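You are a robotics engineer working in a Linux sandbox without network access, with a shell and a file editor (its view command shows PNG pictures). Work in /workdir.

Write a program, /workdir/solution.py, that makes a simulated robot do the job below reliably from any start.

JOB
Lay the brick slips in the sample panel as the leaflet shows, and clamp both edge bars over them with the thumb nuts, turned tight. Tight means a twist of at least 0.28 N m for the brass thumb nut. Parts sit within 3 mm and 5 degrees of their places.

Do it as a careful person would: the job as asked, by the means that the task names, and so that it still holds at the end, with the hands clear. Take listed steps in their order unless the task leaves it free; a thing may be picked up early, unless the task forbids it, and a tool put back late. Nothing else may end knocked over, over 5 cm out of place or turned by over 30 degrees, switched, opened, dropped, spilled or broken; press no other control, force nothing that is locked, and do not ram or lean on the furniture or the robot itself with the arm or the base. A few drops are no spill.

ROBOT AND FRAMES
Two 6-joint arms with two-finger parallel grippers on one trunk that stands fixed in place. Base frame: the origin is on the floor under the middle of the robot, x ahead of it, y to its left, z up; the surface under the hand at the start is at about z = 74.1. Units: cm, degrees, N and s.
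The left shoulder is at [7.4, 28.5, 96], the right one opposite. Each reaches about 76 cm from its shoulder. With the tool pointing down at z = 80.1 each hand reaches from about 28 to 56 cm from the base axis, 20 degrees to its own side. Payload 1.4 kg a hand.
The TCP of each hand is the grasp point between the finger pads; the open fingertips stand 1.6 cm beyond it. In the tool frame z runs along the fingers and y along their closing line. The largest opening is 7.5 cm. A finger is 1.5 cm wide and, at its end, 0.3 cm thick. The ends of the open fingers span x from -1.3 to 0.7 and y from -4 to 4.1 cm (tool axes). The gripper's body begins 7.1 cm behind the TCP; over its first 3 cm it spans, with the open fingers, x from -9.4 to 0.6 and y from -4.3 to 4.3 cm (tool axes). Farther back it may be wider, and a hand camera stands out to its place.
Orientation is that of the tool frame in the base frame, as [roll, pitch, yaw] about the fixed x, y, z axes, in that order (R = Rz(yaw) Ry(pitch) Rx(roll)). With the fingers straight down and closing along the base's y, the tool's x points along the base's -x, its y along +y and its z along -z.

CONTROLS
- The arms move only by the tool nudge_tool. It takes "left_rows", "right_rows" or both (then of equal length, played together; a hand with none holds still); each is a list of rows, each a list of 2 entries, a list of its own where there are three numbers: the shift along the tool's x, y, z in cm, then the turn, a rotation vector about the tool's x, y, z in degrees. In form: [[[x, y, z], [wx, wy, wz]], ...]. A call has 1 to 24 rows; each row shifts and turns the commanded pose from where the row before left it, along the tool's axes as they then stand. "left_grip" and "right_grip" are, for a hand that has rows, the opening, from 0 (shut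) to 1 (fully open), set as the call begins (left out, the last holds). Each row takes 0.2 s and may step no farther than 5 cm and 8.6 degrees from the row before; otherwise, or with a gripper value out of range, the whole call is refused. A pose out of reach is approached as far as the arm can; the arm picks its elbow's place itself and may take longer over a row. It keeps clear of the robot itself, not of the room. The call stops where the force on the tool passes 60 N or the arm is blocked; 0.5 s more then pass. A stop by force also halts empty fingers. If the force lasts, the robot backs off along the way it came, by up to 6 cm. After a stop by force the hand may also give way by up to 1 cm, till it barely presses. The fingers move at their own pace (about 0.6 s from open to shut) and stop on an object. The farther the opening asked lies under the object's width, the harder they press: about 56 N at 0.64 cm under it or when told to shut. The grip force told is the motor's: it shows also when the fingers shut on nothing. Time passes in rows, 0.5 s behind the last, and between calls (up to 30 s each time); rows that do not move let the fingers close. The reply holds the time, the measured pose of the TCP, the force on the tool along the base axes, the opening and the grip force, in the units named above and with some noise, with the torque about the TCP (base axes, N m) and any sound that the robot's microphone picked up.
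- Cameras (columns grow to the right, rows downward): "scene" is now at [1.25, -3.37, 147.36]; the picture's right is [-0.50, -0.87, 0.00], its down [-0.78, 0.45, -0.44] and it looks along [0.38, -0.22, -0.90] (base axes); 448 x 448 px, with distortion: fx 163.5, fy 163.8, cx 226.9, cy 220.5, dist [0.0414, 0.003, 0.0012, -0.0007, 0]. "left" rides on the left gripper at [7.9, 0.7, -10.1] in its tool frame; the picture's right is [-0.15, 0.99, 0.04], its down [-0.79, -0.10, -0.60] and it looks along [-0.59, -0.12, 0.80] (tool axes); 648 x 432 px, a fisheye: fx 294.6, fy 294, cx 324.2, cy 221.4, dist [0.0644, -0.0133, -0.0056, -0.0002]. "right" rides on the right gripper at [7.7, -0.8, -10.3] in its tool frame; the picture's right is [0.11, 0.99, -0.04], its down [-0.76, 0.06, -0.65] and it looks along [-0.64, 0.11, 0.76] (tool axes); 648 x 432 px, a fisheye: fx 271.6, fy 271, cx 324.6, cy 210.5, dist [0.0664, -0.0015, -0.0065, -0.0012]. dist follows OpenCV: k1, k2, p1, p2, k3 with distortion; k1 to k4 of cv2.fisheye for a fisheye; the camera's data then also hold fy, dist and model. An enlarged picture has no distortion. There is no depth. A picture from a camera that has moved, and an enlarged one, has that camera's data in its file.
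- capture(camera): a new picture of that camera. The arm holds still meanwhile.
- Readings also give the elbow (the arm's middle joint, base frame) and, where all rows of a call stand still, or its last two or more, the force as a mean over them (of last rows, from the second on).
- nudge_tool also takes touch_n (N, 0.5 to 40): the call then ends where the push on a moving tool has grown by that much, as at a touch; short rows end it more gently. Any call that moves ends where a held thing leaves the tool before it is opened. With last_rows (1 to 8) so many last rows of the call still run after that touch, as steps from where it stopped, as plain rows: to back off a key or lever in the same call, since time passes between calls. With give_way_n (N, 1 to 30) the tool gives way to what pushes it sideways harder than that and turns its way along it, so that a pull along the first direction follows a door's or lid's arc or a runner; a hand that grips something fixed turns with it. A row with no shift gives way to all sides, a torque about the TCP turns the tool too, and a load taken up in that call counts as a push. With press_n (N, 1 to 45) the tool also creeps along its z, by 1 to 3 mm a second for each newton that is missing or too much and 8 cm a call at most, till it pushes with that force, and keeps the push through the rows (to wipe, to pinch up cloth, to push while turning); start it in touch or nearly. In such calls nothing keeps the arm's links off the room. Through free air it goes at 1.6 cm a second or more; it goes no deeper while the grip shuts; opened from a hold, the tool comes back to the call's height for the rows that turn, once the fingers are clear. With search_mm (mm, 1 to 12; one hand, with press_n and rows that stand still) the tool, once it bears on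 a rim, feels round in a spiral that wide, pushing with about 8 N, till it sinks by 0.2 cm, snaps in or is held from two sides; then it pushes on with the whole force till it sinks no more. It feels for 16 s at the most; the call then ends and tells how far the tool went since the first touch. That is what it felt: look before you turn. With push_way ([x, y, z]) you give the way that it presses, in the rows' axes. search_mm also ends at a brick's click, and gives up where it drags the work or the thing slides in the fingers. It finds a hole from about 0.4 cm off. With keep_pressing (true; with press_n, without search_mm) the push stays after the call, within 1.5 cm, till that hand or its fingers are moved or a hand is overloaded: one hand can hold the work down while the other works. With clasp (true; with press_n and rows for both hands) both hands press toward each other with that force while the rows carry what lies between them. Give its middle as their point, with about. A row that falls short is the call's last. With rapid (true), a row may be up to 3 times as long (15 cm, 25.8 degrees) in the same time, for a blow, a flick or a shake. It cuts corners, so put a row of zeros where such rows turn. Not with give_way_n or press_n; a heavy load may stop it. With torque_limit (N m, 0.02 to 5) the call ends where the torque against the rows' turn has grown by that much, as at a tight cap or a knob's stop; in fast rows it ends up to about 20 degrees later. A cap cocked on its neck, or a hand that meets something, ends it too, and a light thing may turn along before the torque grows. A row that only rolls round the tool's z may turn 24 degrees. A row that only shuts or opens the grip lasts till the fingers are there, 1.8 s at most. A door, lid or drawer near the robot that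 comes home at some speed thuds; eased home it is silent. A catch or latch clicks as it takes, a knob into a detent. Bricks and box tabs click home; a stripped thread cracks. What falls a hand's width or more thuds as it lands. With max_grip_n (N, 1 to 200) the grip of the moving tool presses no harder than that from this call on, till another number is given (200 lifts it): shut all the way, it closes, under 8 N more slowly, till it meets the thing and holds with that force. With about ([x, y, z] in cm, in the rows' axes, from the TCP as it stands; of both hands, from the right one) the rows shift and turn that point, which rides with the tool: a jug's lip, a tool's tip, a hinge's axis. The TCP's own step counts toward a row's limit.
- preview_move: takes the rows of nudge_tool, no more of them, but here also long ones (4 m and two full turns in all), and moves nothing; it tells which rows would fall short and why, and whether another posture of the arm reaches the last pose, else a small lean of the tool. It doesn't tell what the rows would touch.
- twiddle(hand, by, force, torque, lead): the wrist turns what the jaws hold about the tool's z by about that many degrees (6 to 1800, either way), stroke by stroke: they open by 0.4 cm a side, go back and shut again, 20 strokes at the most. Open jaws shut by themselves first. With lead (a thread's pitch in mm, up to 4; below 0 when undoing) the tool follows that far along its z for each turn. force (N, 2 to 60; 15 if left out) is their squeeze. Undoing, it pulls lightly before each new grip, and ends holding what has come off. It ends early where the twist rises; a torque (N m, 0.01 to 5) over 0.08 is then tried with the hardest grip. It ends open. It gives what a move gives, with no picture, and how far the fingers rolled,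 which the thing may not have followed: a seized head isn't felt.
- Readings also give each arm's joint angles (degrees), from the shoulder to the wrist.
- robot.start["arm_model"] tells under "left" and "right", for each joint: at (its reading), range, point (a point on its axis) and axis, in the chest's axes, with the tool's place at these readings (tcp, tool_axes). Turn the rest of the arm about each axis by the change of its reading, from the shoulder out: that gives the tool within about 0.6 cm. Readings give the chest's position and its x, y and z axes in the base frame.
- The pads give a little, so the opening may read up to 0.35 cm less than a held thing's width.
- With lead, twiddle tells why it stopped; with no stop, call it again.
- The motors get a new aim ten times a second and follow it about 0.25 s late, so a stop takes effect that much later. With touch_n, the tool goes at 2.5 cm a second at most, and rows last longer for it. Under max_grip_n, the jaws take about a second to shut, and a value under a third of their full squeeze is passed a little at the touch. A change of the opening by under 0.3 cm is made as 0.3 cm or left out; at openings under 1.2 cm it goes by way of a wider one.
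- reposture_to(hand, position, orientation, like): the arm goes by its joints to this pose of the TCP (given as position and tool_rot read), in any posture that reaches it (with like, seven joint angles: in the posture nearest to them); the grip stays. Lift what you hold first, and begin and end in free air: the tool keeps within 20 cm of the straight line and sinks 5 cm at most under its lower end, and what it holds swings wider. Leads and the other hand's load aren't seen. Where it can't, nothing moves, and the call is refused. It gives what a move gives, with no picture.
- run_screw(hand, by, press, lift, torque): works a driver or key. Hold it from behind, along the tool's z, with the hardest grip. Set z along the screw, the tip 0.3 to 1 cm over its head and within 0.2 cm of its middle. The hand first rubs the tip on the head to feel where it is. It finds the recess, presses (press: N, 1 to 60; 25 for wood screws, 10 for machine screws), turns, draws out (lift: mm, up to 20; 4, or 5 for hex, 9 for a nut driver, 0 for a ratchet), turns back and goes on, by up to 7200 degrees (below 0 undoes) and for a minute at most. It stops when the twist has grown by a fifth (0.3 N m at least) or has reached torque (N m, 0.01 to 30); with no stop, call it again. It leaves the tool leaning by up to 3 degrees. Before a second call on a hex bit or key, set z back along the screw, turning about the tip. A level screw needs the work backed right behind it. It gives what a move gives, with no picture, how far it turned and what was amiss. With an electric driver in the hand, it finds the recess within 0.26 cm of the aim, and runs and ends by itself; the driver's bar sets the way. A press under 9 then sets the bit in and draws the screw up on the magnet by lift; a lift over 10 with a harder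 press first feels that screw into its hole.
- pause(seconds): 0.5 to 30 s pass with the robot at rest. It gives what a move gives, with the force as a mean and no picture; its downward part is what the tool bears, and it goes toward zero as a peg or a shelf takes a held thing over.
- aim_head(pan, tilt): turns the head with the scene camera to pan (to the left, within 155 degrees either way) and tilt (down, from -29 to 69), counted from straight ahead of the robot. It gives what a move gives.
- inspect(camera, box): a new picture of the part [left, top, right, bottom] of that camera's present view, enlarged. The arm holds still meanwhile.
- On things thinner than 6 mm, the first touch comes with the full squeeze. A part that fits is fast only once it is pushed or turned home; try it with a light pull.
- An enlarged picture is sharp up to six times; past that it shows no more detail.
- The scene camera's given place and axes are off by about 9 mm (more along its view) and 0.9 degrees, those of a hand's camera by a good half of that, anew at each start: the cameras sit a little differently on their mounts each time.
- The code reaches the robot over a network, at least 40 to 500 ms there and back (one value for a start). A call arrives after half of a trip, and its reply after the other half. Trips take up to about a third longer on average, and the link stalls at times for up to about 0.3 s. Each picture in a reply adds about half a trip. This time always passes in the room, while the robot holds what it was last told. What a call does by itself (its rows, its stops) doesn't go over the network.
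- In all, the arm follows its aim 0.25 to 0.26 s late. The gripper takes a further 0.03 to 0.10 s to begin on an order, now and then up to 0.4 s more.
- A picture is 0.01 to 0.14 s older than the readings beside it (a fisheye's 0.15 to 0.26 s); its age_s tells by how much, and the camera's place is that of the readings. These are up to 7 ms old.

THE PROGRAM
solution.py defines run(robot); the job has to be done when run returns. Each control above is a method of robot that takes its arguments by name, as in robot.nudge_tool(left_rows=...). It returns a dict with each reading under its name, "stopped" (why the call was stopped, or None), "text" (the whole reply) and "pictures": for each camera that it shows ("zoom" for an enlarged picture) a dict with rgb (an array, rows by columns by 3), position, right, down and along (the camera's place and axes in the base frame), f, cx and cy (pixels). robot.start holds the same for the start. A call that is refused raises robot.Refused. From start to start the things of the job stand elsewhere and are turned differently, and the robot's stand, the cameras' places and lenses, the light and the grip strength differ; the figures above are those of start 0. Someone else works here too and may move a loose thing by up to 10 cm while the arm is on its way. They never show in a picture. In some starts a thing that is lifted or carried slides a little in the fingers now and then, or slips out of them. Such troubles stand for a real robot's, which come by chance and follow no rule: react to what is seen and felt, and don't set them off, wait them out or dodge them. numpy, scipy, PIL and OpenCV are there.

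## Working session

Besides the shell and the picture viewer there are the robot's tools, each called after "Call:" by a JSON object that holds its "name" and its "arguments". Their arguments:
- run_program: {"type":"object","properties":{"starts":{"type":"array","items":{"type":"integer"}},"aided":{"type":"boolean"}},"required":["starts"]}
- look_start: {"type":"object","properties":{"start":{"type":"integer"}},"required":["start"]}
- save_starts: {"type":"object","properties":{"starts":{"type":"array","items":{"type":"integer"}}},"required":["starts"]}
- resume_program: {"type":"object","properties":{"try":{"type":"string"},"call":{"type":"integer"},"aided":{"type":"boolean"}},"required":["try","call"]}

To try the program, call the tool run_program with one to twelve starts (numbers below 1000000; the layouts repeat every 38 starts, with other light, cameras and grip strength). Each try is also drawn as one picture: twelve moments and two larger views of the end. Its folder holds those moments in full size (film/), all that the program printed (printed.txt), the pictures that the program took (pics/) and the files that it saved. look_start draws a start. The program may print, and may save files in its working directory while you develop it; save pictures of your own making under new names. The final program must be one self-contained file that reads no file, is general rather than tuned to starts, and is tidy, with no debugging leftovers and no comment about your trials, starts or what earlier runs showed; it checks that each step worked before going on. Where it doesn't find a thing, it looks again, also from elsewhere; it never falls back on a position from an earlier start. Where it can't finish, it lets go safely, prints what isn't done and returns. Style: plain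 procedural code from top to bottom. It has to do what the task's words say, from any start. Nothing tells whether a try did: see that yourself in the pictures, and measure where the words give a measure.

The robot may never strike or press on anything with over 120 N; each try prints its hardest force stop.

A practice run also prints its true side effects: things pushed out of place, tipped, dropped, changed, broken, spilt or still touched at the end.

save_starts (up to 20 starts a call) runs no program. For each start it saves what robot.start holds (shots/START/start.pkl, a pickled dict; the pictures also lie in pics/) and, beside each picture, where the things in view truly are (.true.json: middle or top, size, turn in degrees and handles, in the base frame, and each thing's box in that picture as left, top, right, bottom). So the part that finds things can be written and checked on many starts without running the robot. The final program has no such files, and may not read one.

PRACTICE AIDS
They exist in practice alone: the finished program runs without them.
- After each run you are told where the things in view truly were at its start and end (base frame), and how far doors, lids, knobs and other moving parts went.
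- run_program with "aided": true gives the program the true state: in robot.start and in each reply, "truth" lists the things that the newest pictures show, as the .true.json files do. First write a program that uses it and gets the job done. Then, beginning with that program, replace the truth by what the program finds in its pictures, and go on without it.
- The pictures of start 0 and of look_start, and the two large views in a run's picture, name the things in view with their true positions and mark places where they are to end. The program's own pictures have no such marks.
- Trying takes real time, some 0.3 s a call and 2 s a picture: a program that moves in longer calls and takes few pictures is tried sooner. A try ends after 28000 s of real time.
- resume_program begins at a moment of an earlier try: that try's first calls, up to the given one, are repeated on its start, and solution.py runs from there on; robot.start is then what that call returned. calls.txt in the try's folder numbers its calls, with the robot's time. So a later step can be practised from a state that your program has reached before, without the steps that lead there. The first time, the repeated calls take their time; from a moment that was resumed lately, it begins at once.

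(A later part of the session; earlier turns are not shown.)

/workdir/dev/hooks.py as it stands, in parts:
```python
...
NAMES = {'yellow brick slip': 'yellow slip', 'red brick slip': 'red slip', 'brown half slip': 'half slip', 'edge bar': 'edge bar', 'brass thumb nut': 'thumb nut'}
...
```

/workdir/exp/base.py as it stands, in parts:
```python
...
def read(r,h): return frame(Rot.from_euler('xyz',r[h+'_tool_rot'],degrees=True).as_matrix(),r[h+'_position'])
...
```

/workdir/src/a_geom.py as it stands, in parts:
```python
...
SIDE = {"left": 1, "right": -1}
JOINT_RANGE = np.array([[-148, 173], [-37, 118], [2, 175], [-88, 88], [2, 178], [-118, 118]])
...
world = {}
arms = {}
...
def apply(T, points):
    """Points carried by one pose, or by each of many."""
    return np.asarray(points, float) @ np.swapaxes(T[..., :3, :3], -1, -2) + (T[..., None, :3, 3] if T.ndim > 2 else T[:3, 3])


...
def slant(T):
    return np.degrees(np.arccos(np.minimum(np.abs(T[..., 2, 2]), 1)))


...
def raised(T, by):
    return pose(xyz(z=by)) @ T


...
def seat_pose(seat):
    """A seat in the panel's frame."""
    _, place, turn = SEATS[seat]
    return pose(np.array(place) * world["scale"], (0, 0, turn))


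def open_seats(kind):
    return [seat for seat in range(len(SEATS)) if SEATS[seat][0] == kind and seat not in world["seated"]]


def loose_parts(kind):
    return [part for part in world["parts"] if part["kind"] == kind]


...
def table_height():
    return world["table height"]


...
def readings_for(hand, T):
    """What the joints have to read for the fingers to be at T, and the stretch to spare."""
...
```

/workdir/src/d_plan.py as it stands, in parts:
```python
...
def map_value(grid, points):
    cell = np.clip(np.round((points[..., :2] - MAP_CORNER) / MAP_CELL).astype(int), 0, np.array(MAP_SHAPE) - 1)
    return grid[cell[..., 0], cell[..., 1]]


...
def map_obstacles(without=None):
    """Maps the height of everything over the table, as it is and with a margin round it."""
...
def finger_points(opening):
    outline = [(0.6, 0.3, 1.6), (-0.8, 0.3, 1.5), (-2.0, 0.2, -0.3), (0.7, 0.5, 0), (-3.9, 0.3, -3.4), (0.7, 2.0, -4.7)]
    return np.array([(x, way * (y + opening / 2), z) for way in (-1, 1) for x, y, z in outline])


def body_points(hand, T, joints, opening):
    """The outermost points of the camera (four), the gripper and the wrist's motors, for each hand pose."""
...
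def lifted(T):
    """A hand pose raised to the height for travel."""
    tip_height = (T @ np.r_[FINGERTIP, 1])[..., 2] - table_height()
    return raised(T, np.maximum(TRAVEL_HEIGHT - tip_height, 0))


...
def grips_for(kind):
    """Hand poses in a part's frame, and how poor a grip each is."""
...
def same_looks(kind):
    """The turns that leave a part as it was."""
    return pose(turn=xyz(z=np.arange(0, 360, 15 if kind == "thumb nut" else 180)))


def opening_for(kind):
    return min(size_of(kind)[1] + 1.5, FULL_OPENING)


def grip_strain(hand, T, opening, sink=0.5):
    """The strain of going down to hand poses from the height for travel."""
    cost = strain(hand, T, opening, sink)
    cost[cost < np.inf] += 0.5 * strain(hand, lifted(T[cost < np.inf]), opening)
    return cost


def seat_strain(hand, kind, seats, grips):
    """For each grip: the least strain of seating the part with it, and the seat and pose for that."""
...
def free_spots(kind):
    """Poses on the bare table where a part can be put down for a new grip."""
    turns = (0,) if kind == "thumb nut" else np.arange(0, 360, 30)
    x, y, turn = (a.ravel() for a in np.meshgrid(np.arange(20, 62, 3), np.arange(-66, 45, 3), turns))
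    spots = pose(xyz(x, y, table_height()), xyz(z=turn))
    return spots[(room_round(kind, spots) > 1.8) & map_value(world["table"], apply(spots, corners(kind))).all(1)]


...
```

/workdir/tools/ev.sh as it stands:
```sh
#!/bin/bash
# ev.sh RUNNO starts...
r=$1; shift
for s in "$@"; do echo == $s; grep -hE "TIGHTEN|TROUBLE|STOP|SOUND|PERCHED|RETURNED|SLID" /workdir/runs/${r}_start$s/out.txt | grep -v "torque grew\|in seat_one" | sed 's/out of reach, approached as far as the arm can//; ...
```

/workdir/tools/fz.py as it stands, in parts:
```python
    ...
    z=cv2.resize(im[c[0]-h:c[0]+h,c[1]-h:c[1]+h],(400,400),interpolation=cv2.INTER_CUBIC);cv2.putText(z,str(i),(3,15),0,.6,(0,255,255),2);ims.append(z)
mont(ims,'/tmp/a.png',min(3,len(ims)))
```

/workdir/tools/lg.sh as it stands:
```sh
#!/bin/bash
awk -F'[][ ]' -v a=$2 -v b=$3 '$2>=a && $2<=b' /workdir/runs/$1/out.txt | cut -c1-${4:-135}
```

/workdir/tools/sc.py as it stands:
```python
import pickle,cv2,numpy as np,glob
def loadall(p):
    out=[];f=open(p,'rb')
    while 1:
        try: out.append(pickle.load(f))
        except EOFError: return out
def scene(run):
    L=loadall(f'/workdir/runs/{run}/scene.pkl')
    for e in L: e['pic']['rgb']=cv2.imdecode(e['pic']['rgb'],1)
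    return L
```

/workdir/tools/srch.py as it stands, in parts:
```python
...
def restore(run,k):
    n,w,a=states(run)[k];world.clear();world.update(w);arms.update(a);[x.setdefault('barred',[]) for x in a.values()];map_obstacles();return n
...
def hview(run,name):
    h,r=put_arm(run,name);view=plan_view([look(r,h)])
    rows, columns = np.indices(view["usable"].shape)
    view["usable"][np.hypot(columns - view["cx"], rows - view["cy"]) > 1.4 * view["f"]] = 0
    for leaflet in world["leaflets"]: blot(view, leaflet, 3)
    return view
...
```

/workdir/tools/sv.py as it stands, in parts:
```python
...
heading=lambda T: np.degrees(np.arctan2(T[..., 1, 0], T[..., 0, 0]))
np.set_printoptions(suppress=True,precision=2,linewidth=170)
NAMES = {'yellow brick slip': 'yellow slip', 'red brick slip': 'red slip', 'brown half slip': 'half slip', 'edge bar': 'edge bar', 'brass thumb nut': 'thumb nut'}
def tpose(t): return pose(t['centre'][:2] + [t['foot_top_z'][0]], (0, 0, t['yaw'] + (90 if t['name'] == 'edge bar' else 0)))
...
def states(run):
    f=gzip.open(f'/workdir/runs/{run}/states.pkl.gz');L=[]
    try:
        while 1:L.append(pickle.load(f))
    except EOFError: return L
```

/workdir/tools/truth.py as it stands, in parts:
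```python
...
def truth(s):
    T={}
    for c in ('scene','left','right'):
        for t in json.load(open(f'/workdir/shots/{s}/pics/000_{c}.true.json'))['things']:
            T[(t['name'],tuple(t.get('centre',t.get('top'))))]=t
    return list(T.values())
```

View /workdir/runs/042_start11/film.png

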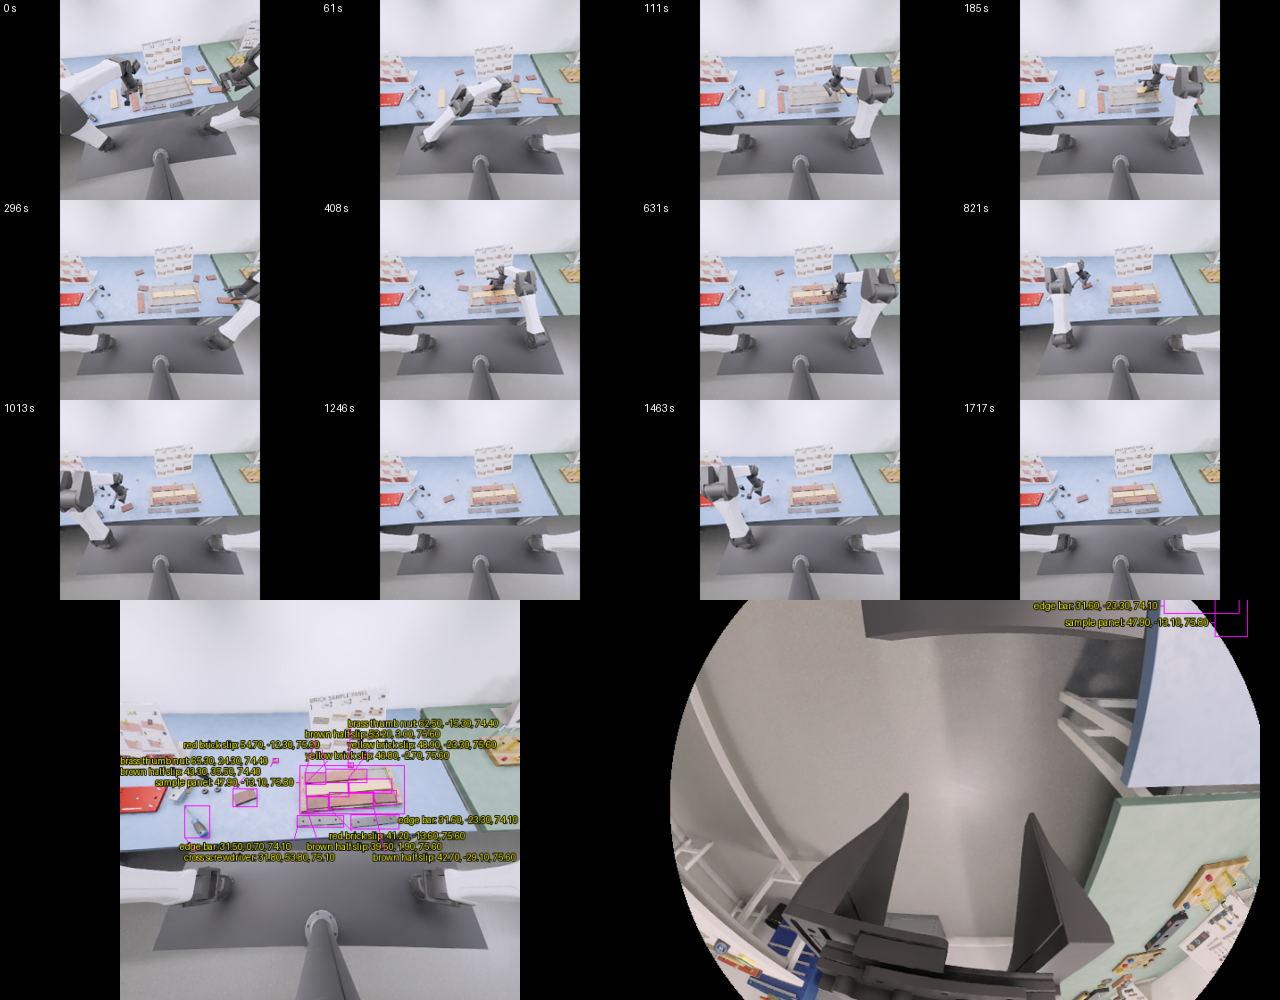

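```bash
cd /workdir && cat tools/sv.py | head -40; cat > /tmp/t1.py <<'E'
exec(open('/workdir/tools/srch.py').read())
run='042_start11'
S=states(run);print([s[0] for s in S])
k=[s[0] for s in S].index(550)
restore(run,k)
part=loose_parts('half slip')[0];kind='half slip'
print(part['pose'][:3,3],heading(part['pose']),world['panel'][:3,3],heading(world['panel']))
map_obstacles(part)
grips,poor=grips_for(kind)
spots=free_spots(kind);print(len(spots))
for hand in SIDE:
    take=grip_strain(hand, part["pose"] @ grips, opening_for(kind));put,_=seat_strain(hand, kind, open_seats(kind), grips)
    there=grip_strain(hand, spots[:, None] @ grips, opening_for(kind))
    print(hand,np.isfinite(take).sum(),np.isfinite(put).sum(),put.min(),np.isfinite(there).any(1).sum())
    print(np.unique(spots[np.isfinite(there).any(1)][:,:2,3],axis=0).tolist())
print(world['leaflets'])
im=np.uint8(np.clip(world['heights']*30,0,255));im=np.dstack([im,im,np.maximum(im,world['table']*60)]).astype(np.uint8)
cv2.imwrite('/tmp/a.png',cv2.resize(im[::-1,::-1],None,fx=2,fy=2,interpolation=0))
E
python3 /tmp/t1.py
```

```text
import sys,glob,pickle,time
sys.path.insert(0,'/workdir/tools')
from sc import *; from mont import mont; from truth import truth
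for f in sorted(glob.glob('/workdir/src/[a-g]_*.py')): exec(compile(open(f).read(),f,'exec'))
heading=lambda T: np.degrees(np.arctan2(T[..., 1, 0], T[..., 0, 0]))
np.set_printoptions(suppress=True,precision=2,linewidth=170)
NAMES = {'yellow brick slip': 'yellow slip', 'red brick slip': 'red slip', 'brown half slip': 'half slip', 'edge bar': 'edge bar', 'brass thumb nut': 'thumb nut'}
def tpose(t): return pose(t['centre'][:2] + [t['foot_top_z'][0]], (0, 0, t['yaw'] + (90 if t['name'] == 'edge bar' else 0)))
RUNS={}
for r in sorted(glob.glob('/workdir/runs/*/scene.pkl')):
    r=r.split('/')[-2]
    if 33<=int(r[:3])<=35: RUNS[int(r.split('start')[1])]=r
def case(s,k=0):
    L=scene(RUNS[s] if isinstance(s,int) else s)
    tr={}
    for e in L[k:k+(4 if k==0 else 3)]:
        for t in e['truth'] or []:
            if 'centre' in t: tr[(t['name'],tuple(t['centre']))]=t
    return [e['pic'] for e in L[k:k+3]],list(tr.values())
def fresh():
    world.clear();world.update({"scale": 1.0, "table height": 74.1, "parts": [], "seated": {}, "slack": set(), "clutter": np.zeros(MAP_SHAPE),"table": map_points()[...,0]>25});map_obstacles()
def setup(s,k=0):
    global head_view
    import os
    fresh();pics,tr=case(s);world['head error']=np.eye(4)
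    head_view=lambda r: plan_view([dict(q,camera=world['head error']@q['camera']) for q in map(prepared,pics)])
    pan=[t for t in tr if t['name']=='sample panel'][0]
    fn=f'/tmp/pan_{s}.pkl'
    if os.path.exists(fn): world.update(pickle.load(open(fn,'rb')))
    else: find_panel(None);pickle.dump(world,open(fn,'wb'))
    v=head_view(None);world['table tint']=table_colour(v)-top_colour(v,'panel',world['panel'])
    if not os.environ.get('ROUGH'): set_scale(pan['size'][0]/45.2)
    P=tpose(pan);map_obstacles()
    if P[:3,0]@world['panel'][:3,0]<0: P=P@pose(turn=(0,0,180))
    if k: pics,tr=case(s,k)
    r=world['scale']/(pan['size'][0]/45.2);out=[]
    for t in tr:
        if t['name'] in NAMES:
            T=inv(P)@tpose(t);T[:3,3]*=r;out.append((NAMES[t['name']],world['panel']@T))
    return out
[67, 103, 149, 200, 218, 255, 294, 374, 413, 423, 442, 476, 486, 495, 504, 513, 523, 532, 541, 550, 559, 576, 586, 595, 604, 613, 622, 631, 640, 649, 658, 675, 685, 694, 703, 712, 721, 730, 739, 748, 757, 774, 784, 793, 802, 811, 820, 829, 838, 847, 856, 873, 883, 892, 901, 910, 919, 928, 937, 946, 955, 972, 982, 991, 1000, 1009, 1018, 1027, 1036, 1045, 1054]
[46.59 36.51 73.19] 116.54787652047091 [ 48.02 -13.97  73.06] -84.39116019697273
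1622
left 36 0 inf 1022
[[29.0, 18.0], [29.0, 21.0], [29.0, 24.0], [29.0, 27.0], [29.0, 30.0], [29.0, 33.0], [29.0, 36.0], [29.0, 39.0], [29.0, 42.0], [32.0, 15.0], [32.0, 18.0], [32.0, 21.0], [32.0, 24.0], [32.0, 27.0], [32.0, 30.0], [32.0, 33.0], [32.0, 36.0], [32.0, 39.0], [32.0, 42.0], [35.0, 15.0], [35.0, 18.0], [35.0, 21.0], [35.0, 24.0], [35.0, 27.0], [35.0, 30.0], [35.0, 33.0], [35.0, 36.0], [35.0, 39.0], [35.0, 42.0], [38.0, 15.0], [38.0, 18.0], [38.0, 21.0], [38.0, 24.0], [38.0, 27.0], [38.0, 30.0], [38.0, 33.0], [38.0, 36.0], [38.0, 39.0], [38.0, 42.0], [41.0, 15.0], [41.0, 18.0], [41.0, 21.0], [41.0, 24.0], [41.0, 27.0], [41.0, 30.0], [41.0, 33.0], [41.0, 36.0], [41.0, 39.0], [41.0, 42.0], [44.0, 15.0], [44.0, 18.0], [44.0, 21.0], [44.0, 24.0], [44.0, 27.0], [44.0, 30.0], [44.0, 33.0], [44.0, 36.0], [44.0, 39.0], [47.0, 15.0], [47.0, 18.0], [47.0, 21.0], [47.0, 24.0], [47.0, 27.0], [47.0, 30.0], [47.0, 33.0], [47.0, 36.0], [47.0, 39.0], [50.0, 15.0], [50.0, 18.0], [50.0, 21.0], [50.0, 24.0], [50.0, 27.0], [50.0, 30.0], [50.0, 33.0], [50.0, 36.0], [50.0, 39.0], [53.0, 15.0], [53.0, 18.0], [53.0, 21.0], [53.0, 24.0], [53.0, 27.0], [53.0, 30.0], [53.0, 33.0], [53.0, 36.0], [53.0, 39.0], [53.0, 42.0], [56.0, 15.0], [56.0, 18.0], [56.0, 21.0], [56.0, 24.0], [56.0, 27.0], [56.0, 30.0], [56.0, 33.0], [56.0, 36.0], [56.0, 39.0], [56.0, 42.0], [59.0, 15.0], [59.0, 18.0], [59.0, 27.0], [59.0, 30.0], [59.0, 33.0], [59.0, 36.0], [59.0, 39.0], [59.0, 42.0]]
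right 0 0 inf 650
[[29.0, 18.0], [29.0, 21.0], [29.0, 24.0], [29.0, 27.0], [32.0, -57.0], [32.0, -54.0], [32.0, -51.0], [32.0, -48.0], [32.0, -45.0], [32.0, -42.0], [32.0, 15.0], [32.0, 18.0], [32.0, 21.0], [32.0, 24.0], [32.0, 27.0], [35.0, -60.0], [35.0, -57.0], [35.0, -54.0], [35.0, -51.0], [35.0, -48.0], [35.0, -45.0], [35.0, -42.0], [35.0, 15.0], [35.0, 18.0], [35.0, 21.0], [35.0, 24.0], [35.0, 27.0], [38.0, -60.0], [38.0, -57.0], [38.0, -54.0], [38.0, -51.0], [38.0, -48.0], [38.0, -45.0], [38.0, 15.0], [38.0, 18.0], [38.0, 21.0], [38.0, 24.0], [41.0, -60.0], [41.0, -57.0], [41.0, -54.0], [41.0, -51.0], [41.0, -48.0], [41.0, -45.0], [41.0, 15.0], [41.0, 18.0], [41.0, 21.0], [41.0, 24.0], [44.0, -60.0], [44.0, -57.0], [44.0, -54.0], [44.0, -51.0], [44.0, -48.0], [44.0, -45.0], [44.0, 15.0], [44.0, 18.0], [44.0, 21.0], [47.0, -60.0], [47.0, -57.0], [47.0, -54.0], [47.0, -51.0], [47.0, -48.0], [47.0, -45.0], [47.0, 18.0], [50.0, -60.0], [50.0, -57.0], [50.0, -54.0], [50.0, -51.0], [50.0, -48.0], [50.0, -45.0], [53.0, -60.0], [53.0, -57.0], [53.0, -54.0], [53.0, -51.0], [53.0, -48.0], [53.0, -45.0], [53.0, -42.0], [56.0, -60.0], [56.0, -57.0], [56.0, -54.0], [56.0, -51.0], [56.0, -48.0], [56.0, -45.0], [56.0, -42.0], [59.0, -60.0], [59.0, -57.0], [59.0, -54.0], [59.0, -51.0], [59.0, -48.0], [59.0, -45.0], [59.0, -42.0]]
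[array([[ 77.6 , -36.  ,  73.06],
       [ 95.26, -31.77,  73.06],
       [ 86.43, -33.88,  97.93],
       [ 68.4 ,   2.4 ,  73.06],
       [ 86.06,   6.63,  73.06],
       [ 77.23,   4.52,  97.93]]), array([[60.8 , 67.6 , 73.06],
       [78.26, 68.47, 73.06],
       [69.53, 68.04, 97.  ],
       [60.4 , 75.6 , 73.06],
       [77.86, 76.47, 73.06],
       [69.13, 76.04, 97.  ]])]
```

View /tmp/a.png

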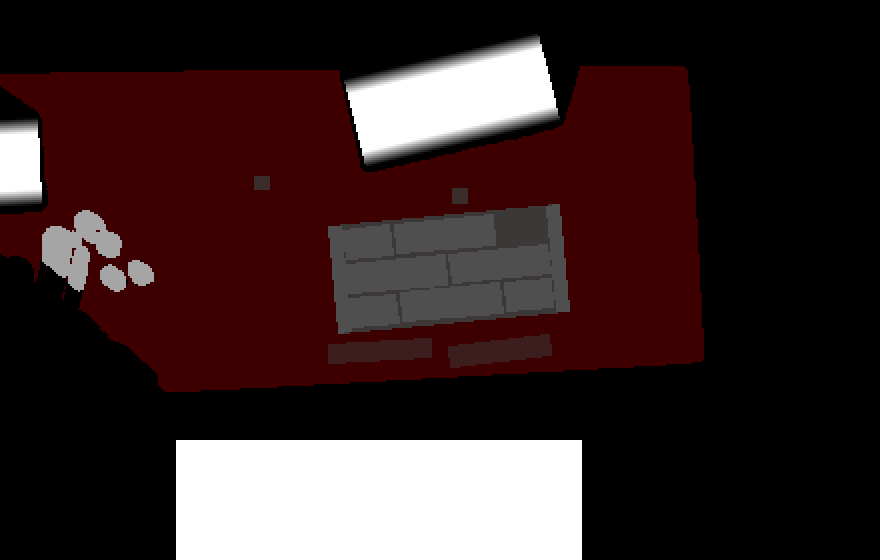

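```bash
cd /workdir && cat >> /tmp/t1.py <<'E'
print('----')
def why(hand,T,opening,sink=.5):
    joints, spare = readings_for(hand, T)
    leeway = np.minimum(joints - JOINT_RANGE[:, 0], JOINT_RANGE[:, 1] - joints).min(-1)
    fingers, body = apply(T, finger_points(opening)), body_points(hand, T, joints, opening)
    finger_room = (fingers[..., 2] - map_value(world["heights"], fingers)).min(-1) - table_height()
    body_room = (body[..., 2] - map_value(world["heights with margin"], body)).min(-1) - table_height()
    return np.c_[spare,leeway,finger_room,body_room,joints]
hand='right'
for turn in same_looks(kind):
    T=raised(world['panel']@seat_pose(7)@turn@grips,1.0)
    print(np.c_[slant(T),why(hand,T,5.8),why(hand,lifted(T),5.8)[:,:4]])
print(arms['right']['errors'],world['panel'])
E
python3 /tmp/t1.py | sed -n '/----/,$p' | awk 'NR<50||NR>96'
```

```text
----
[[  20.     -0.97   -1.55    0.93    5.05   -8.15   85.53   14.74   89.55   70.56   77.12   -1.65   -7.46    6.43   10.55]
 [  20.     -1.59   -2.22    0.93    5.05  -10.23   85.59   14.74   90.22   70.75   74.93   -2.26   -8.07    6.43   10.55]
 [  20.     -0.42   -0.84    0.93    3.34   -6.03   85.47   14.74   88.84   70.4    79.37   -1.1    -6.81    6.43    8.84]
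 [  20.      0.12    4.04    0.93    3.35   13.03   81.63   22.46   83.96  109.92  -80.37   -0.58   -5.94    6.43    8.84]
 [  20.     -0.27   -0.66    0.93    3.35   15.2    85.44   14.74   88.66  109.79  -78.06   -0.96   -6.64    6.43    8.84]
 [  20.      0.43    8.43    0.93    3.35   10.83   78.14   29.55   79.57  110.02  -82.7    -0.27   -5.21    6.43    8.84]
 [  10.     -0.08   -0.15    0.99    6.01   -5.16   83.78   14.74   88.15   80.15   80.75   -0.94   -6.21    6.57   11.59]
 [  10.     -0.55   -0.47    0.99    6.01   -7.3    83.84   14.74   88.47   80.21   78.59   -1.41   -6.48    6.57   11.59]
 [  10.      0.32    6.75    0.99    5.14   -3.     77.47   27.58   81.25   80.09   82.95   -0.55   -5.92    6.57   10.72]
 [  10.      0.5     8.47    0.99    5.14    9.94   75.88   30.75   79.53  100.08  -83.91   -0.37   -5.84    6.57   10.73]
 [  10.      0.27    5.96    0.99    5.14   12.14   77.96   26.55   82.04  100.03  -81.68   -0.6    -6.18    6.57   10.73]
 [  10.      0.65   10.01    0.99    5.14    7.73   74.76   33.02   77.99  100.11  -86.16   -0.22   -5.49    6.57   10.73]
 [   0.      0.57    9.38    0.94    6.54   -1.87   74.3    31.79   78.62   89.98   84.15   -0.43   -5.54    6.61   12.21]
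 [   0.      0.26    6.55    0.94    6.54   -4.05   77.09   26.18   81.45   89.96   81.98   -0.73   -5.47    6.61   12.21]
 [   0.      0.81   11.01    0.94    5.78    0.33   72.69   35.03   76.99   89.99   86.36   -0.19   -5.6     6.61   11.45]
 [   0.      0.61    8.94    0.94    6.54    6.58   74.     32.38   79.06   90.12  -87.4    -0.39   -6.3     6.61   12.21]
 [   0.      0.55    8.48    0.94    6.54    8.79   74.45   31.47   79.52   90.11  -85.18   -0.45   -6.28    6.61   12.21]
 [   0.      0.59    8.82    0.94    5.79    4.36   74.12   32.14   79.18   90.14  -89.62   -0.4    -6.29    6.61   11.45]
 [  10.      0.93   11.91    0.92    6.28    1.62   71.26   36.58   76.09   99.97   87.52   -0.11   -5.4     6.5    11.86]
 [  10.      0.79   11.43    0.92    6.28   -0.59   72.13   34.85   76.57   99.92   85.27   -0.25   -4.97    6.5    11.86]
 [  10.      1.     11.88    0.92    5.52    3.85   70.9    37.31   76.12  100.01   89.77   -0.05   -5.81    6.5    11.1 ]
 [  10.      0.41    6.17    0.92    6.28    3.07   74.95   29.19   81.83   80.16  -91.02   -0.63   -7.3     6.5    11.86]
 [  10.      0.52    7.5     0.92    6.28    5.28   74.02   31.05   80.5    80.13  -88.77   -0.52   -6.94    6.5    11.86]
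 [  10.      0.22    3.84    0.92    5.53    0.86   76.86   25.33   84.16   80.2   -93.26   -0.81   -7.63    6.5    11.11]
 [  18.      1.02   12.1     0.91    5.96    4.48   70.69   37.61   75.9   108.01   90.3    -0.01   -5.67    6.42   11.47]
 [  18.      1.03   12.83    0.91    5.96    2.25   70.68   37.62   75.17  107.96   87.96   -0.01   -4.95    6.42   11.47]
 [  18.      0.94   10.91    0.91    5.2     6.71   71.15   36.7    77.09  108.03   92.65   -0.09   -6.38    6.42   10.71]
 [  18.      0.04   -0.34    0.91    5.2     0.24   79.88   19.11   88.34   72.26  -94.14   -0.98   -8.53    6.42   10.72]
 [  18.      0.29    4.32    0.91    5.96    2.45   76.04   26.89   83.68   72.19  -91.83   -0.73   -7.89    6.42   11.47]
 [  18.     -0.29   -3.22    0.91    5.2    -1.94   82.07   14.74   91.22   72.36  -96.44   -1.3    -9.15    6.42   10.72]
 [  25.      0.95   11.03    0.9     4.83    6.95   71.41   36.75   76.97  115.03   92.91   -0.04   -6.23    6.35   10.29]
 [  25.      1.08   12.8     0.9     5.59    4.72   70.68   38.21   75.2   115.01   90.45    0.08   -1.92    6.35   11.05]
 [  25.      0.74    8.71    0.9     4.83    9.18   72.69   34.2    79.29  115.01   95.36   -0.25   -7.22    6.35   10.29]
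 [  25.     -0.44   -4.14    0.9     4.84   -2.18   82.39   14.74   92.14   65.46  -97.16   -1.41  -10.01    6.35   10.3 ]
 [  25.     -0.07   -3.2     0.9     5.59    0.     82.33   14.74   91.2    65.32  -94.76   -1.04   -9.1     6.35   11.05]
 [  25.     -0.89   -5.06    0.9     4.84   -4.34   82.47   14.74   93.06   65.63  -99.52   -1.85  -10.87    6.35   10.3 ]
 [  31.      0.76    9.04    0.89    4.46    9.03   73.05   34.49   78.96  121.     95.34   -0.17   -7.01    6.3     9.87]
 [  31.      1.     11.83    0.89    4.85    6.8    71.6    37.39   76.17  121.03   92.74    0.07   -2.75    6.3    10.26]
 [  31.      0.45    5.38    0.89    4.46   11.25   75.37   29.84   82.62  120.92   97.92   -0.48   -8.26    6.3     9.87]
 [  31.     -0.98   -5.85    0.89    4.47   -4.19   82.99   14.74   93.85   59.74 -100.03   -1.88  -11.62    6.3     9.88]
 [  31.     -0.5    -4.66    0.89    5.22   -2.03   82.9    14.74   92.66   59.52  -97.54   -1.41  -10.48    6.3    10.63]
 [  31.     -1.53   -7.      0.89    4.47   -6.33   83.08   14.74   95.     60.01 -102.48   -2.41  -12.71    6.3     9.88]
 [  36.      0.52    6.32    0.88    3.7    10.7    75.37   31.02   81.68  125.92   97.57   -0.35   -7.9     6.25    9.07]
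 [  36.      0.85   10.23    0.88    3.7     8.48   73.08   35.61   77.77  126.01   94.83   -0.02   -6.38    6.25    9.07]
 [  36.      0.11    0.31    0.88    3.7    12.91   79.7    22.27   87.69  125.78  100.28   -0.75   -9.39    6.25    9.07]
 [  36.     -1.51   -7.59    0.88    4.13   -5.8    83.67   14.74   95.59   55.09 -102.7    -2.34  -13.27    6.25    9.5 ]
 [  36.     -0.95   -6.18    0.88    4.88   -3.66   83.57   14.74   94.18   54.79 -100.11   -1.79  -11.92    6.25   10.26]
 [  36.     -2.14   -8.94    0.88    4.13   -7.91   83.77   14.74   96.94   55.44 -105.24   -2.95  -14.56    6.25    9.5 ]]
 [  36.      0.11    0.31    0.88    3.7    12.91   79.7    22.27   87.69  125.78  100.28   -0.75   -9.39    6.25    9.07]]
[-0.34 -0.05 -1.01 -4.42 -0.13 -1.97  0.25  0.04  0.87 -2.15 -0.64 -0.78 -0.05 -0.01 -0.03  0.07 -0.06  0.37 -0.05] [[  0.1    1.    -0.    48.02]
 [ -1.     0.1   -0.   -13.97]
 [ -0.     0.     1.    73.06]
 [  0.     0.     0.     1.  ]]
```

```bash
cd /workdir && tools/lg.sh 042_start11 305 358 | grep "fit#" | cut -c1-150; cat tools/fits.py tools/fz.py
```

```text
[307 t528]    fit#243 fit_part 0.68 [-0.   -0.    0.   -0.    0.43  0.  ]
[307 t528]    fit#244 fit_part 0.75 [-0.11 -0.04 -0.01 -0.02  0.44 -0.09]
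[309 t533]    fit#245 fit_part 0.75 [-0.   -0.    0.   -0.   -0.14 -0.  ]
[309 t533]    fit#246 fit_part 0.76 [ 0.04 -0.01  0.03 -0.11 -0.26 -0.05]
[309 t533]    fit#247 fit_panel 0.70 [-0.04  0.14  0.03 -0.02 -0.16  0.17]
[313 t537]    fit#248 fit_part 0.72 [-0.    0.    0.   -0.   -0.13 -0.  ]
[313 t537]    fit#249 fit_panel 0.65 [ 0.03  0.02 -0.03  0.05 -0.02  0.1 ]
[315 t538]    fit#250 fit_part 0.78 [-0.    0.    0.   -0.   -0.01 -0.  ]
[315 t538]    fit#251 fit_panel 0.67 [-0.03 -0.04  0.    0.03 -0.05  0.03]
[320 t543]    fit#252 fit_part 0.59 [-0.    0.    0.   -0.    0.03 -0.  ]
[320 t543]    fit#253 fit_part 0.64 [ 0.11  0.    0.04 -0.1  -0.1  -0.02]
[320 t543]    fit#254 fit_part 0.64 [ 0.13  0.01  0.05 -0.25 -0.14 -0.05]
[320 t543]    fit#255 fit_panel 0.62 [ 0.07  0.14 -0.01 -0.09  0.18 -0.32]
[322 t544]    fit#256 fit_part 0.57 [-0.   -0.    0.   -0.   -0.02  0.  ]
[322 t544]    fit#257 fit_part 0.60 [ 0.07 -0.    0.03 -0.07 -0.12 -0.01]
[322 t544]    fit#258 fit_part 0.60 [ 0.09 -0.    0.03 -0.17 -0.14 -0.04]
[322 t544]    fit#259 fit_panel 0.63 [ 0.03 -0.12  0.03 -0.24 -0.08 -0.09]
[327 t549]    fit#260 fit_part 0.71 [-0.    0.    0.   -0.   -0.08 -0.  ]
[327 t549]    fit#261 fit_panel 0.65 [ 0.   -0.01  0.01  0.19 -0.13  0.47]
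[332 t553]    fit#262 fit_part 0.38 [-0.   -0.    0.   -0.    0.14 -0.  ]
[332 t553]    fit#263 fit_part 0.42 [ 0.16 -0.01  0.06 -0.11 -0.08 -0.1 ]
[332 t553]    fit#264 fit_part 0.43 [ 0.23 -0.02  0.08 -0.23 -0.17 -0.23]
[332 t553]    fit#265 fit_panel 0.68 [-0.14 -0.02 -0.06  0.    0.1  -0.04]
[334 t555]    fit#266 fit_part 0.63 [ 0.    0.    0.   -0.   -0.11 -0.  ]
[334 t555]    fit#267 fit_part 0.66 [ 0.14  0.    0.04 -0.12 -0.27 -0.02]
[334 t555]    fit#268 fit_part 0.67 [ 0.15  0.    0.05 -0.28 -0.3  -0.04]
[334 t555]    fit#269 fit_panel 0.64 [-0.08  0.01  0.04  0.01  0.22  0.1 ]
[339 t560]    fit#270 fit_part 0.75 [-0.    0.    0.   -0.   -0.11  0.  ]
[339 t560]    fit#271 fit_panel 0.66 [ 0.09  0.03  0.01  0.19 -0.24 -0.17]
[344 t564]    fit#272 fit_part 0.74 [-0.    0.    0.   -0.   -0.01 -0.  ]
[344 t564]    fit#273 fit_panel 0.66 [ 0.12 -0.   -0.02 -0.23 -0.04 -0.01]
[349 t569]    fit#274 fit_part 0.44 [-0.   -0.    0.   -0.    0.15 -0.  ]
[349 t569]    fit#275 fit_part 0.49 [ 0.14 -0.    0.05 -0.11 -0.04 -0.07]
[349 t569]    fit#276 fit_part 0.50 [ 0.21  0.01  0.07 -0.27 -0.13 -0.08]
[349 t569]    fit#277 fit_panel 0.68 [-0.11  0.01 -0.04  0.15  0.08  0.03]
[351 t570]    fit#278 fit_part 0.66 [ 0.    0.    0.   -0.   -0.07 -0.  ]
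[351 t570]    fit#279 fit_part 0.65 [ 0.1   0.01  0.04 -0.06 -0.22  0.01]
[351 t570]    fit#280 fit_part 0.65 [ 0.11  0.01  0.04 -0.22 -0.24 -0.01]
[351 t570]    fit#281 fit_panel 0.64 [-0.02 -0.03  0.03  0.01  0.05 -0.04]
[353 t572]    fit#282 fit_part 0.73 [-0.    0.    0.   -0.   -0.07  0.  ]
[353 t572]    fit#283 fit_panel 0.64 [ 0.   -0.02  0.03  0.08 -0.06  0.09]
[358 t576]    fit#284 fit_part 0.56 [ 0.   -0.    0.   -0.    0.03 -0.  ]
[358 t576]    fit#285 fit_part 0.59 [ 0.09 -0.    0.03 -0.08 -0.08 -0.03]
[358 t576]    fit#286 fit_part 0.28 [-4.27  0.1  -1.22  0.01  3.72 -0.32]
[358 t576]    fit#287 fit_panel 0.61 [ 0.07  0.14 -0.04 -0.15  0.05 -0.32]
import sys,pickle,cv2
sys.path.insert(0,'/workdir/tools');from mont import mont
def loadall(f):
    L=[];f=open(f,'rb')
    try:
        while 1:L.append(pickle.load(f))
    except EOFError: return L
if __name__=='__main__':
    L=loadall(sys.argv[1]+'/fits.pkl');ids=[int(a) for a in sys.argv[2:]]
    mont([cv2.imdecode(L[i],1) for i in ids],'/tmp/a.png',2 if len(ids)<=4 else 3,1 if len(ids)<=4 else .75)
import sys,cv2,numpy as np
sys.path.insert(0,'/workdir/tools');from mont import mont;from fits import loadall
# zoomed crops round the overlay: fz.py run half ids...
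L=loadall('/workdir/runs/'+sys.argv[1]+'/fits.pkl');h=int(sys.argv[2]);ims=[]
for i in map(int,sys.argv[3:]):
    im=cv2.imdecode(L[i],1);g=np.argwhere((im[...,1].astype(int)-im[...,0]>70)&(im[...,1].astype(int)-im[...,2]>70))
    c=np.clip((g.min(0)+g.max(0))//2 if len(g) else [216,324],h,np.array(im.shape[:2])-h)
    z=cv2.resize(im[c[0]-h:c[0]+h,c[1]-h:c[1]+h],(400,400),interpolation=cv2.INTER_CUBIC);cv2.putText(z,str(i),(3,15),0,.6,(0,255,255),2);ims.append(z)
mont(ims,'/tmp/a.png',min(3,len(ims)))
```

```bash
cd /workdir && python3 tools/fz.py 042_start11 110 244 250 252 262 264 270
```

```text
(no output)
```

View /tmp/a.png

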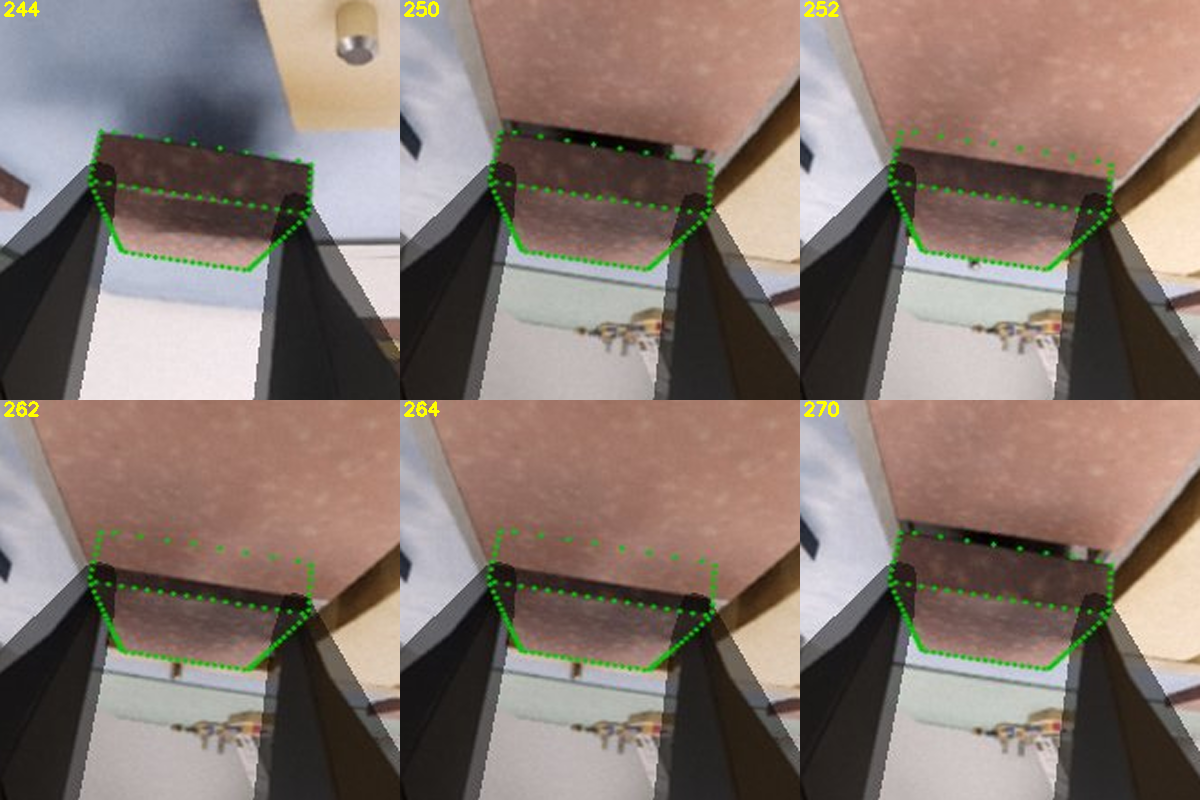

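```bash
cd /workdir && grep -n "lifted(" src/*.py dev/*.py tools/*.py | cut -c1-170; tools/ev.sh 042 6 32; grep -n "STOP" runs/042_start6/out.txt | grep -v torque | cut -c1-250
```

```text
src/d_plan.py:117:def lifted(T):
src/d_plan.py:134:    first, last = to_polar(hand, lifted(start)), to_polar(hand, lifted(goal))
src/d_plan.py:188:    cost[cost < np.inf] += 0.5 * strain(hand, lifted(T[cost < np.inf]), opening)
src/g_main.py:163:        move(robot, hand, lifted(hand_pose(hand)))
src/g_main.py:164:        move(robot, hand, lifted(pose(xyz(np.clip(26 - hand_pose(hand)[0, 3], 0, 5))) @ hand_pose(hand)))
== 6
[165 t339] PERCHED [ 0.02  0.03  0.37  0.01 -2.35 -0.31] true [-0.04 -0.06  0.07  0.  ]
[184 t376] SLID right red slip 10 [ -0. -11.   0.] [ 22.71 -50.8 ]
[193 t392] SLID right red slip 9 [-0.46 -1.43  0.  ] [ 22.53 -51.6 ]
[226 t446] PERCHED [-0.03 -0.22  0.35 -7.93  0.01  0.28] true [-0.05 -0.05  0.07  0.  ]
[333 t635] SLID right half slip 9 [-11.74   2.49   0.  ] [ 54.11 -65.  ]
[342 t654] SLID right half slip 9 [-5.95  5.35  0.  ] [ 48.54 -59.54]
[374 t705] PERCHED [ 0.01  0.2   0.34  7.93 -0.04  0.57] true [ 0.08 -0.09  0.07  0.  ]
[390 t744] STOP nudge_tool stopped in row 22 (right hand): the force on the tool passed its limit at 61 N (the readings are from after the s
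[393 t748] SLID right half slip 10 [-11.74   2.49   0.  ] [71.86 -7.52]
[394 t751] STOP nudge_tool stopped in row 3 (right hand): the force on the tool passed its limit at 60 N (the readings are from after the st
[394 t751] TROUBLE in travel the arm did not arrive
[394 t751] TROUBLE in slide the arm did not arrive
[413 t800] SLID right half slip 11 [-12.   0.   0.] [59.49 -8.04]
[654 t1231] TIGHTEN True 8 0.07500000000000001 0.52
[827 t1587] TIGHTEN True 14 0.07 0.65
== 32
[112 t232] TROUBLE in pick_up the yellow slip is not where it was
[238 t434] PERCHED [-0.01 -0.06  0.36 -0.   -2.09 -0.07] true [-0.12 -0.04  0.08  0.  ]
[399 t693] SLID right edge bar 10 [ -0. -12.   0.] [ 19.37 -42.52]
[401 t698] TROUBLE in slide the edge bar is not where it was
[410 t716] TROUBLE in slide the edge bar is not where it was
[419 t733] TROUBLE in slide the edge bar is not where it was
[428 t750] TROUBLE in slide the edge bar is not where it was
[444 t781] SLID right edge bar 9 [ 1.66 -7.83  0.  ] [ 21.22 -50.94]
[488 t852] SLID left edge bar 11 [ 0. 12.  0.] [19.45  8.22]
[497 t867] SLID left edge bar 9 [ 2.29 10.76  0.  ] [21.22 20.03]
[506 t883] SLID left edge bar 9 [7.61 2.47 0.  ] [29.88 22.  ]
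[607 t1108] TIGHTEN True 5 0.08 0.64
[703 t1335] TIGHTEN True 5 0.07 0.58
529:[390 t744] STOP nudge_tool stopped in row 22 (right hand): the force on the tool passed its limit at 61 N (the readings are from after the stop); the commanded pose is now the measured one
535:[394 t751] STOP nudge_tool stopped in row 3 (right hand): the force on the tool passed its limit at 60 N (the readings are from after the stop); the commanded pose is now the measured one
```

```bash
cd /workdir && tools/lg.sh 042_start6 380 414 230| cut -c1-230; sed -n '385,396p' runs/042_start6/calls.txt | cut -c1-200; tail -5 runs/042_start6/printed.txt
```

```text
[382 t721]   move [ 0.29 -0.14  0.02 -0.03 -0.13  0.  ] lead [ 0.15 -0.45  0.25] [-1.6, 1.2, -1.8]
[382 t721]   DRAWN [ 0.6  -0.02 -0.  ]
[383 t721]    fit#259 fit_panel 0.72 [-0.   -0.01  0.01  0.01  0.05 -0.11]
[383 t721]    fit#260 fit_part 0.81 [-0.05 -0.08  0.   -0.   -0.    0.14]
[383 t721]    fit#261 fit_part 0.65 [-0.14 -0.05 -0.    0.01  0.    0.19]
[383 t721]    fit#262 fit_part 0.70 [ 0.25 -0.06 -0.    0.   -0.    0.11]
[383 t721]    fit#263 fit_part 0.64 [ 0.04 -0.31  0.01 -0.02 -0.   -0.27]
[383 t721]    fit#264 fit_part 0.65 [ 0.03  0.21 -0.01  0.01  0.    0.78]
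[383 t721] SEATED right 6 33 [0.05 0.08 0.   0.   0.   0.14] true [0.07 0.01 0.07 0.  ]
[383 t721] ADVANCE half slip
[385 t732]   travel right 2 [72.69 -8.64 82.62] [ 27.  78.  37.   9. 115. -60.]
[386 t732]    fit#265 fit_part 0.75 [-0.1  -0.28 -0.22 -0.21 -0.2  -0.55]
[387 t734]   move [ 0.16  0.03  0.4   0.22 -0.25 -0.1 ] lead [0.13 0.15 0.4 ] [2.0, 1.7, -0.2]
[388 t736]   move [-0.21 -0.13 -0.51 -0.14  0.61 -0.04] lead [-0.07  0.02 -0.12] [-12.8, -6.7, 5.6]
[390 t744] STOP nudge_tool stopped in row 22 (right hand): the force on the tool passed its limit at 61 N (the readings are from after the stop); the commanded pose is now the measured one
[392 t748]   move [ 0.07 -0.25  4.99 -2.27 -3.08 -0.37] lead [-0.12  0.08  4.86] [30.6, 7.2, -24.8]
[392 t748]   DRAWN [-6.62  1.76 -0.  ]
[393 t748]    fit#266 fit_part 0.74 [ 1.62 -2.11  0.54 -0.27 -0.09 -0.06]
[393 t748] SLID right half slip 10 [-11.74   2.49   0.  ] [71.86 -7.52]
[393 t748] ADVANCE half slip
[394 t751] STOP nudge_tool stopped in row 3 (right hand): the force on the tool passed its limit at 60 N (the readings are from after the stop); the commanded pose is now the measured one
[394 t751] TROUBLE in travel the arm did not arrive
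[394 t751] TROUBLE in slide the arm did not arrive
[394 t751] TROUBLE in seat_one the arm did not arrive
[395 t753]   move [ 0.2   0.5   0.17  1.9  -1.4   0.95] lead [0.17 0.56 0.14] [3.5, 1.7, -1.8]
[396 t754]   move [-0.06 -0.02  0.01 -0.07  0.19  0.02] lead [0.12 0.52 0.14] [0.6, 0.5, -2.4]
[398 t764]   travel right 2 [  1.49 -55.61  97.6 ] [-102.    3.  102.   74.   94.   -1.]
[402 t764] SURVEY [0, 1, 2, 3, 4, 6, 7] [ 38.02 -27.34  75.37] [('h', [71.7, -8.2]), ('e', [29.8, 9.7]), ('e', [23.0, -18.0]), ('t', [60.2, -21.3]), ('t', [58.4, -16.5])] 
[402 t764] ADVANCE half slip
[405 t783]   travel right 3 [68.81 -8.55 82.94] [ 25.  68.  46.  23.  96. -55.]
[406 t783]    fit#267 fit_part 0.83 [ 0.11  0.02 -0.19 -0.16 -0.24  0.07]
[407 t786]   move [-0.03 -0.03  0.08 -0.21 -0.16 -0.08] lead [-0.01 -0.06  0.09] [-0.6, 0.1, 1.8]
[408 t787]   move [-0.21  0.05 -0.51 -0.13  0.69  0.18] lead [-0.11 -0.3  -0.42] [-6.5, -2.1, 3.8]
[412 t800]   move [ 0.37  0.18  1.16  0.66 -1.41  0.32] lead [ 0.46 -0.06  0.68] [-0.6, -1.2, -3.9]
[412 t800]   DRAWN [-12.08   0.     0.  ]
[413 t800]    fit#268 fit_part 0.84 [-0.09  0.22  0.08 -0.08 -0.13  0.69]
[413 t800] SLID right half slip 11 [-12.   0.   0.] [59.49 -8.04]
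[413 t800] ADVANCE half slip
[414 t804]   travel right 1 [58.77 -8.95 83.57] [ 21.  64.  41.  52.  80. -28.]
385 732.1 s nudge_tool
386 732.4 s capture
387 734.4 s nudge_tool
388 735.8 s nudge_tool
389 738.3 s nudge_tool
390 743.6 s nudge_tool
391 746.0 s nudge_tool
392 748.0 s nudge_tool
393 748.3 s capture
394 750.6 s nudge_tool
395 753.1 s nudge_tool
396 754.4 s nudge_tool
A step failed: the arm did not arrive.
The panel is laid and both thumb nuts are tight.
```

```bash
cd /workdir && python3 tools/fits.py runs/042_start6 265 266 267; cp /tmp/a.png /tmp/b.png; ls runs/042_start6/film; cat > /tmp/t2.py <<'E'
exec(open('/workdir/tools/srch.py').read())
run='042_start6'
S=states(run)
k=[s[0] for s in S].index(383)
restore(run,k)
print(world['leaflets'],[(p['kind'],p['pose'][:3,3]) for p in world['parts']])
for t in truth(6): 
    if 'centre' in t and t['name'] not in NAMES: print(t['name'],t['centre'],t['size'],t['yaw'])
im=np.uint8(np.clip(world['heights']*30,0,255));im=np.dstack([im,im,np.maximum(im,world['table']*60)]).astype(np.uint8)
cv2.imwrite('/tmp/a.png',cv2.resize(im[::-1,::-1],None,fx=2,fy=2,interpolation=0))
E
python3 /tmp/t2.py
```

```text
00_0s.png
01_56s.png
02_99s.png
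03_170s.png
04_267s.png
05_368s.png
06_568s.png
07_744s.png
08_920s.png
09_1137s.png
10_1328s.png
11_1604s.png
[array([[65.6 , 49.2 , 75.37],
       [83.01, 47.62, 75.37],
       [74.3 , 48.41, 99.31],
       [68.  , 75.6 , 75.37],
       [85.41, 74.02, 75.37],
       [76.7 , 74.81, 99.31]]), array([[ 61.2 , -58.  ,  75.37],
       [ 79.97, -59.47,  75.37],
       [ 70.58, -58.74, 101.15],
       [ 64.4 , -17.2 ,  75.37],
       [ 83.17, -18.67,  75.37],
       [ 73.78, -17.94, 101.15]])] [('half slip', array([75.65, -8.98, 75.37])), ('edge bar', array([29.78,  9.74, 75.37])), ('edge bar', array([ 23.  , -18.04,  75.37])), ('thumb nut', array([ 60.17, -21.26,  75.37])), ('thumb nut', array([ 58.41, -16.46,  75.37]))]
sample panel [37.1, -26.7, 76.8] [42.3, 19.4, 4.1] -95.0
```

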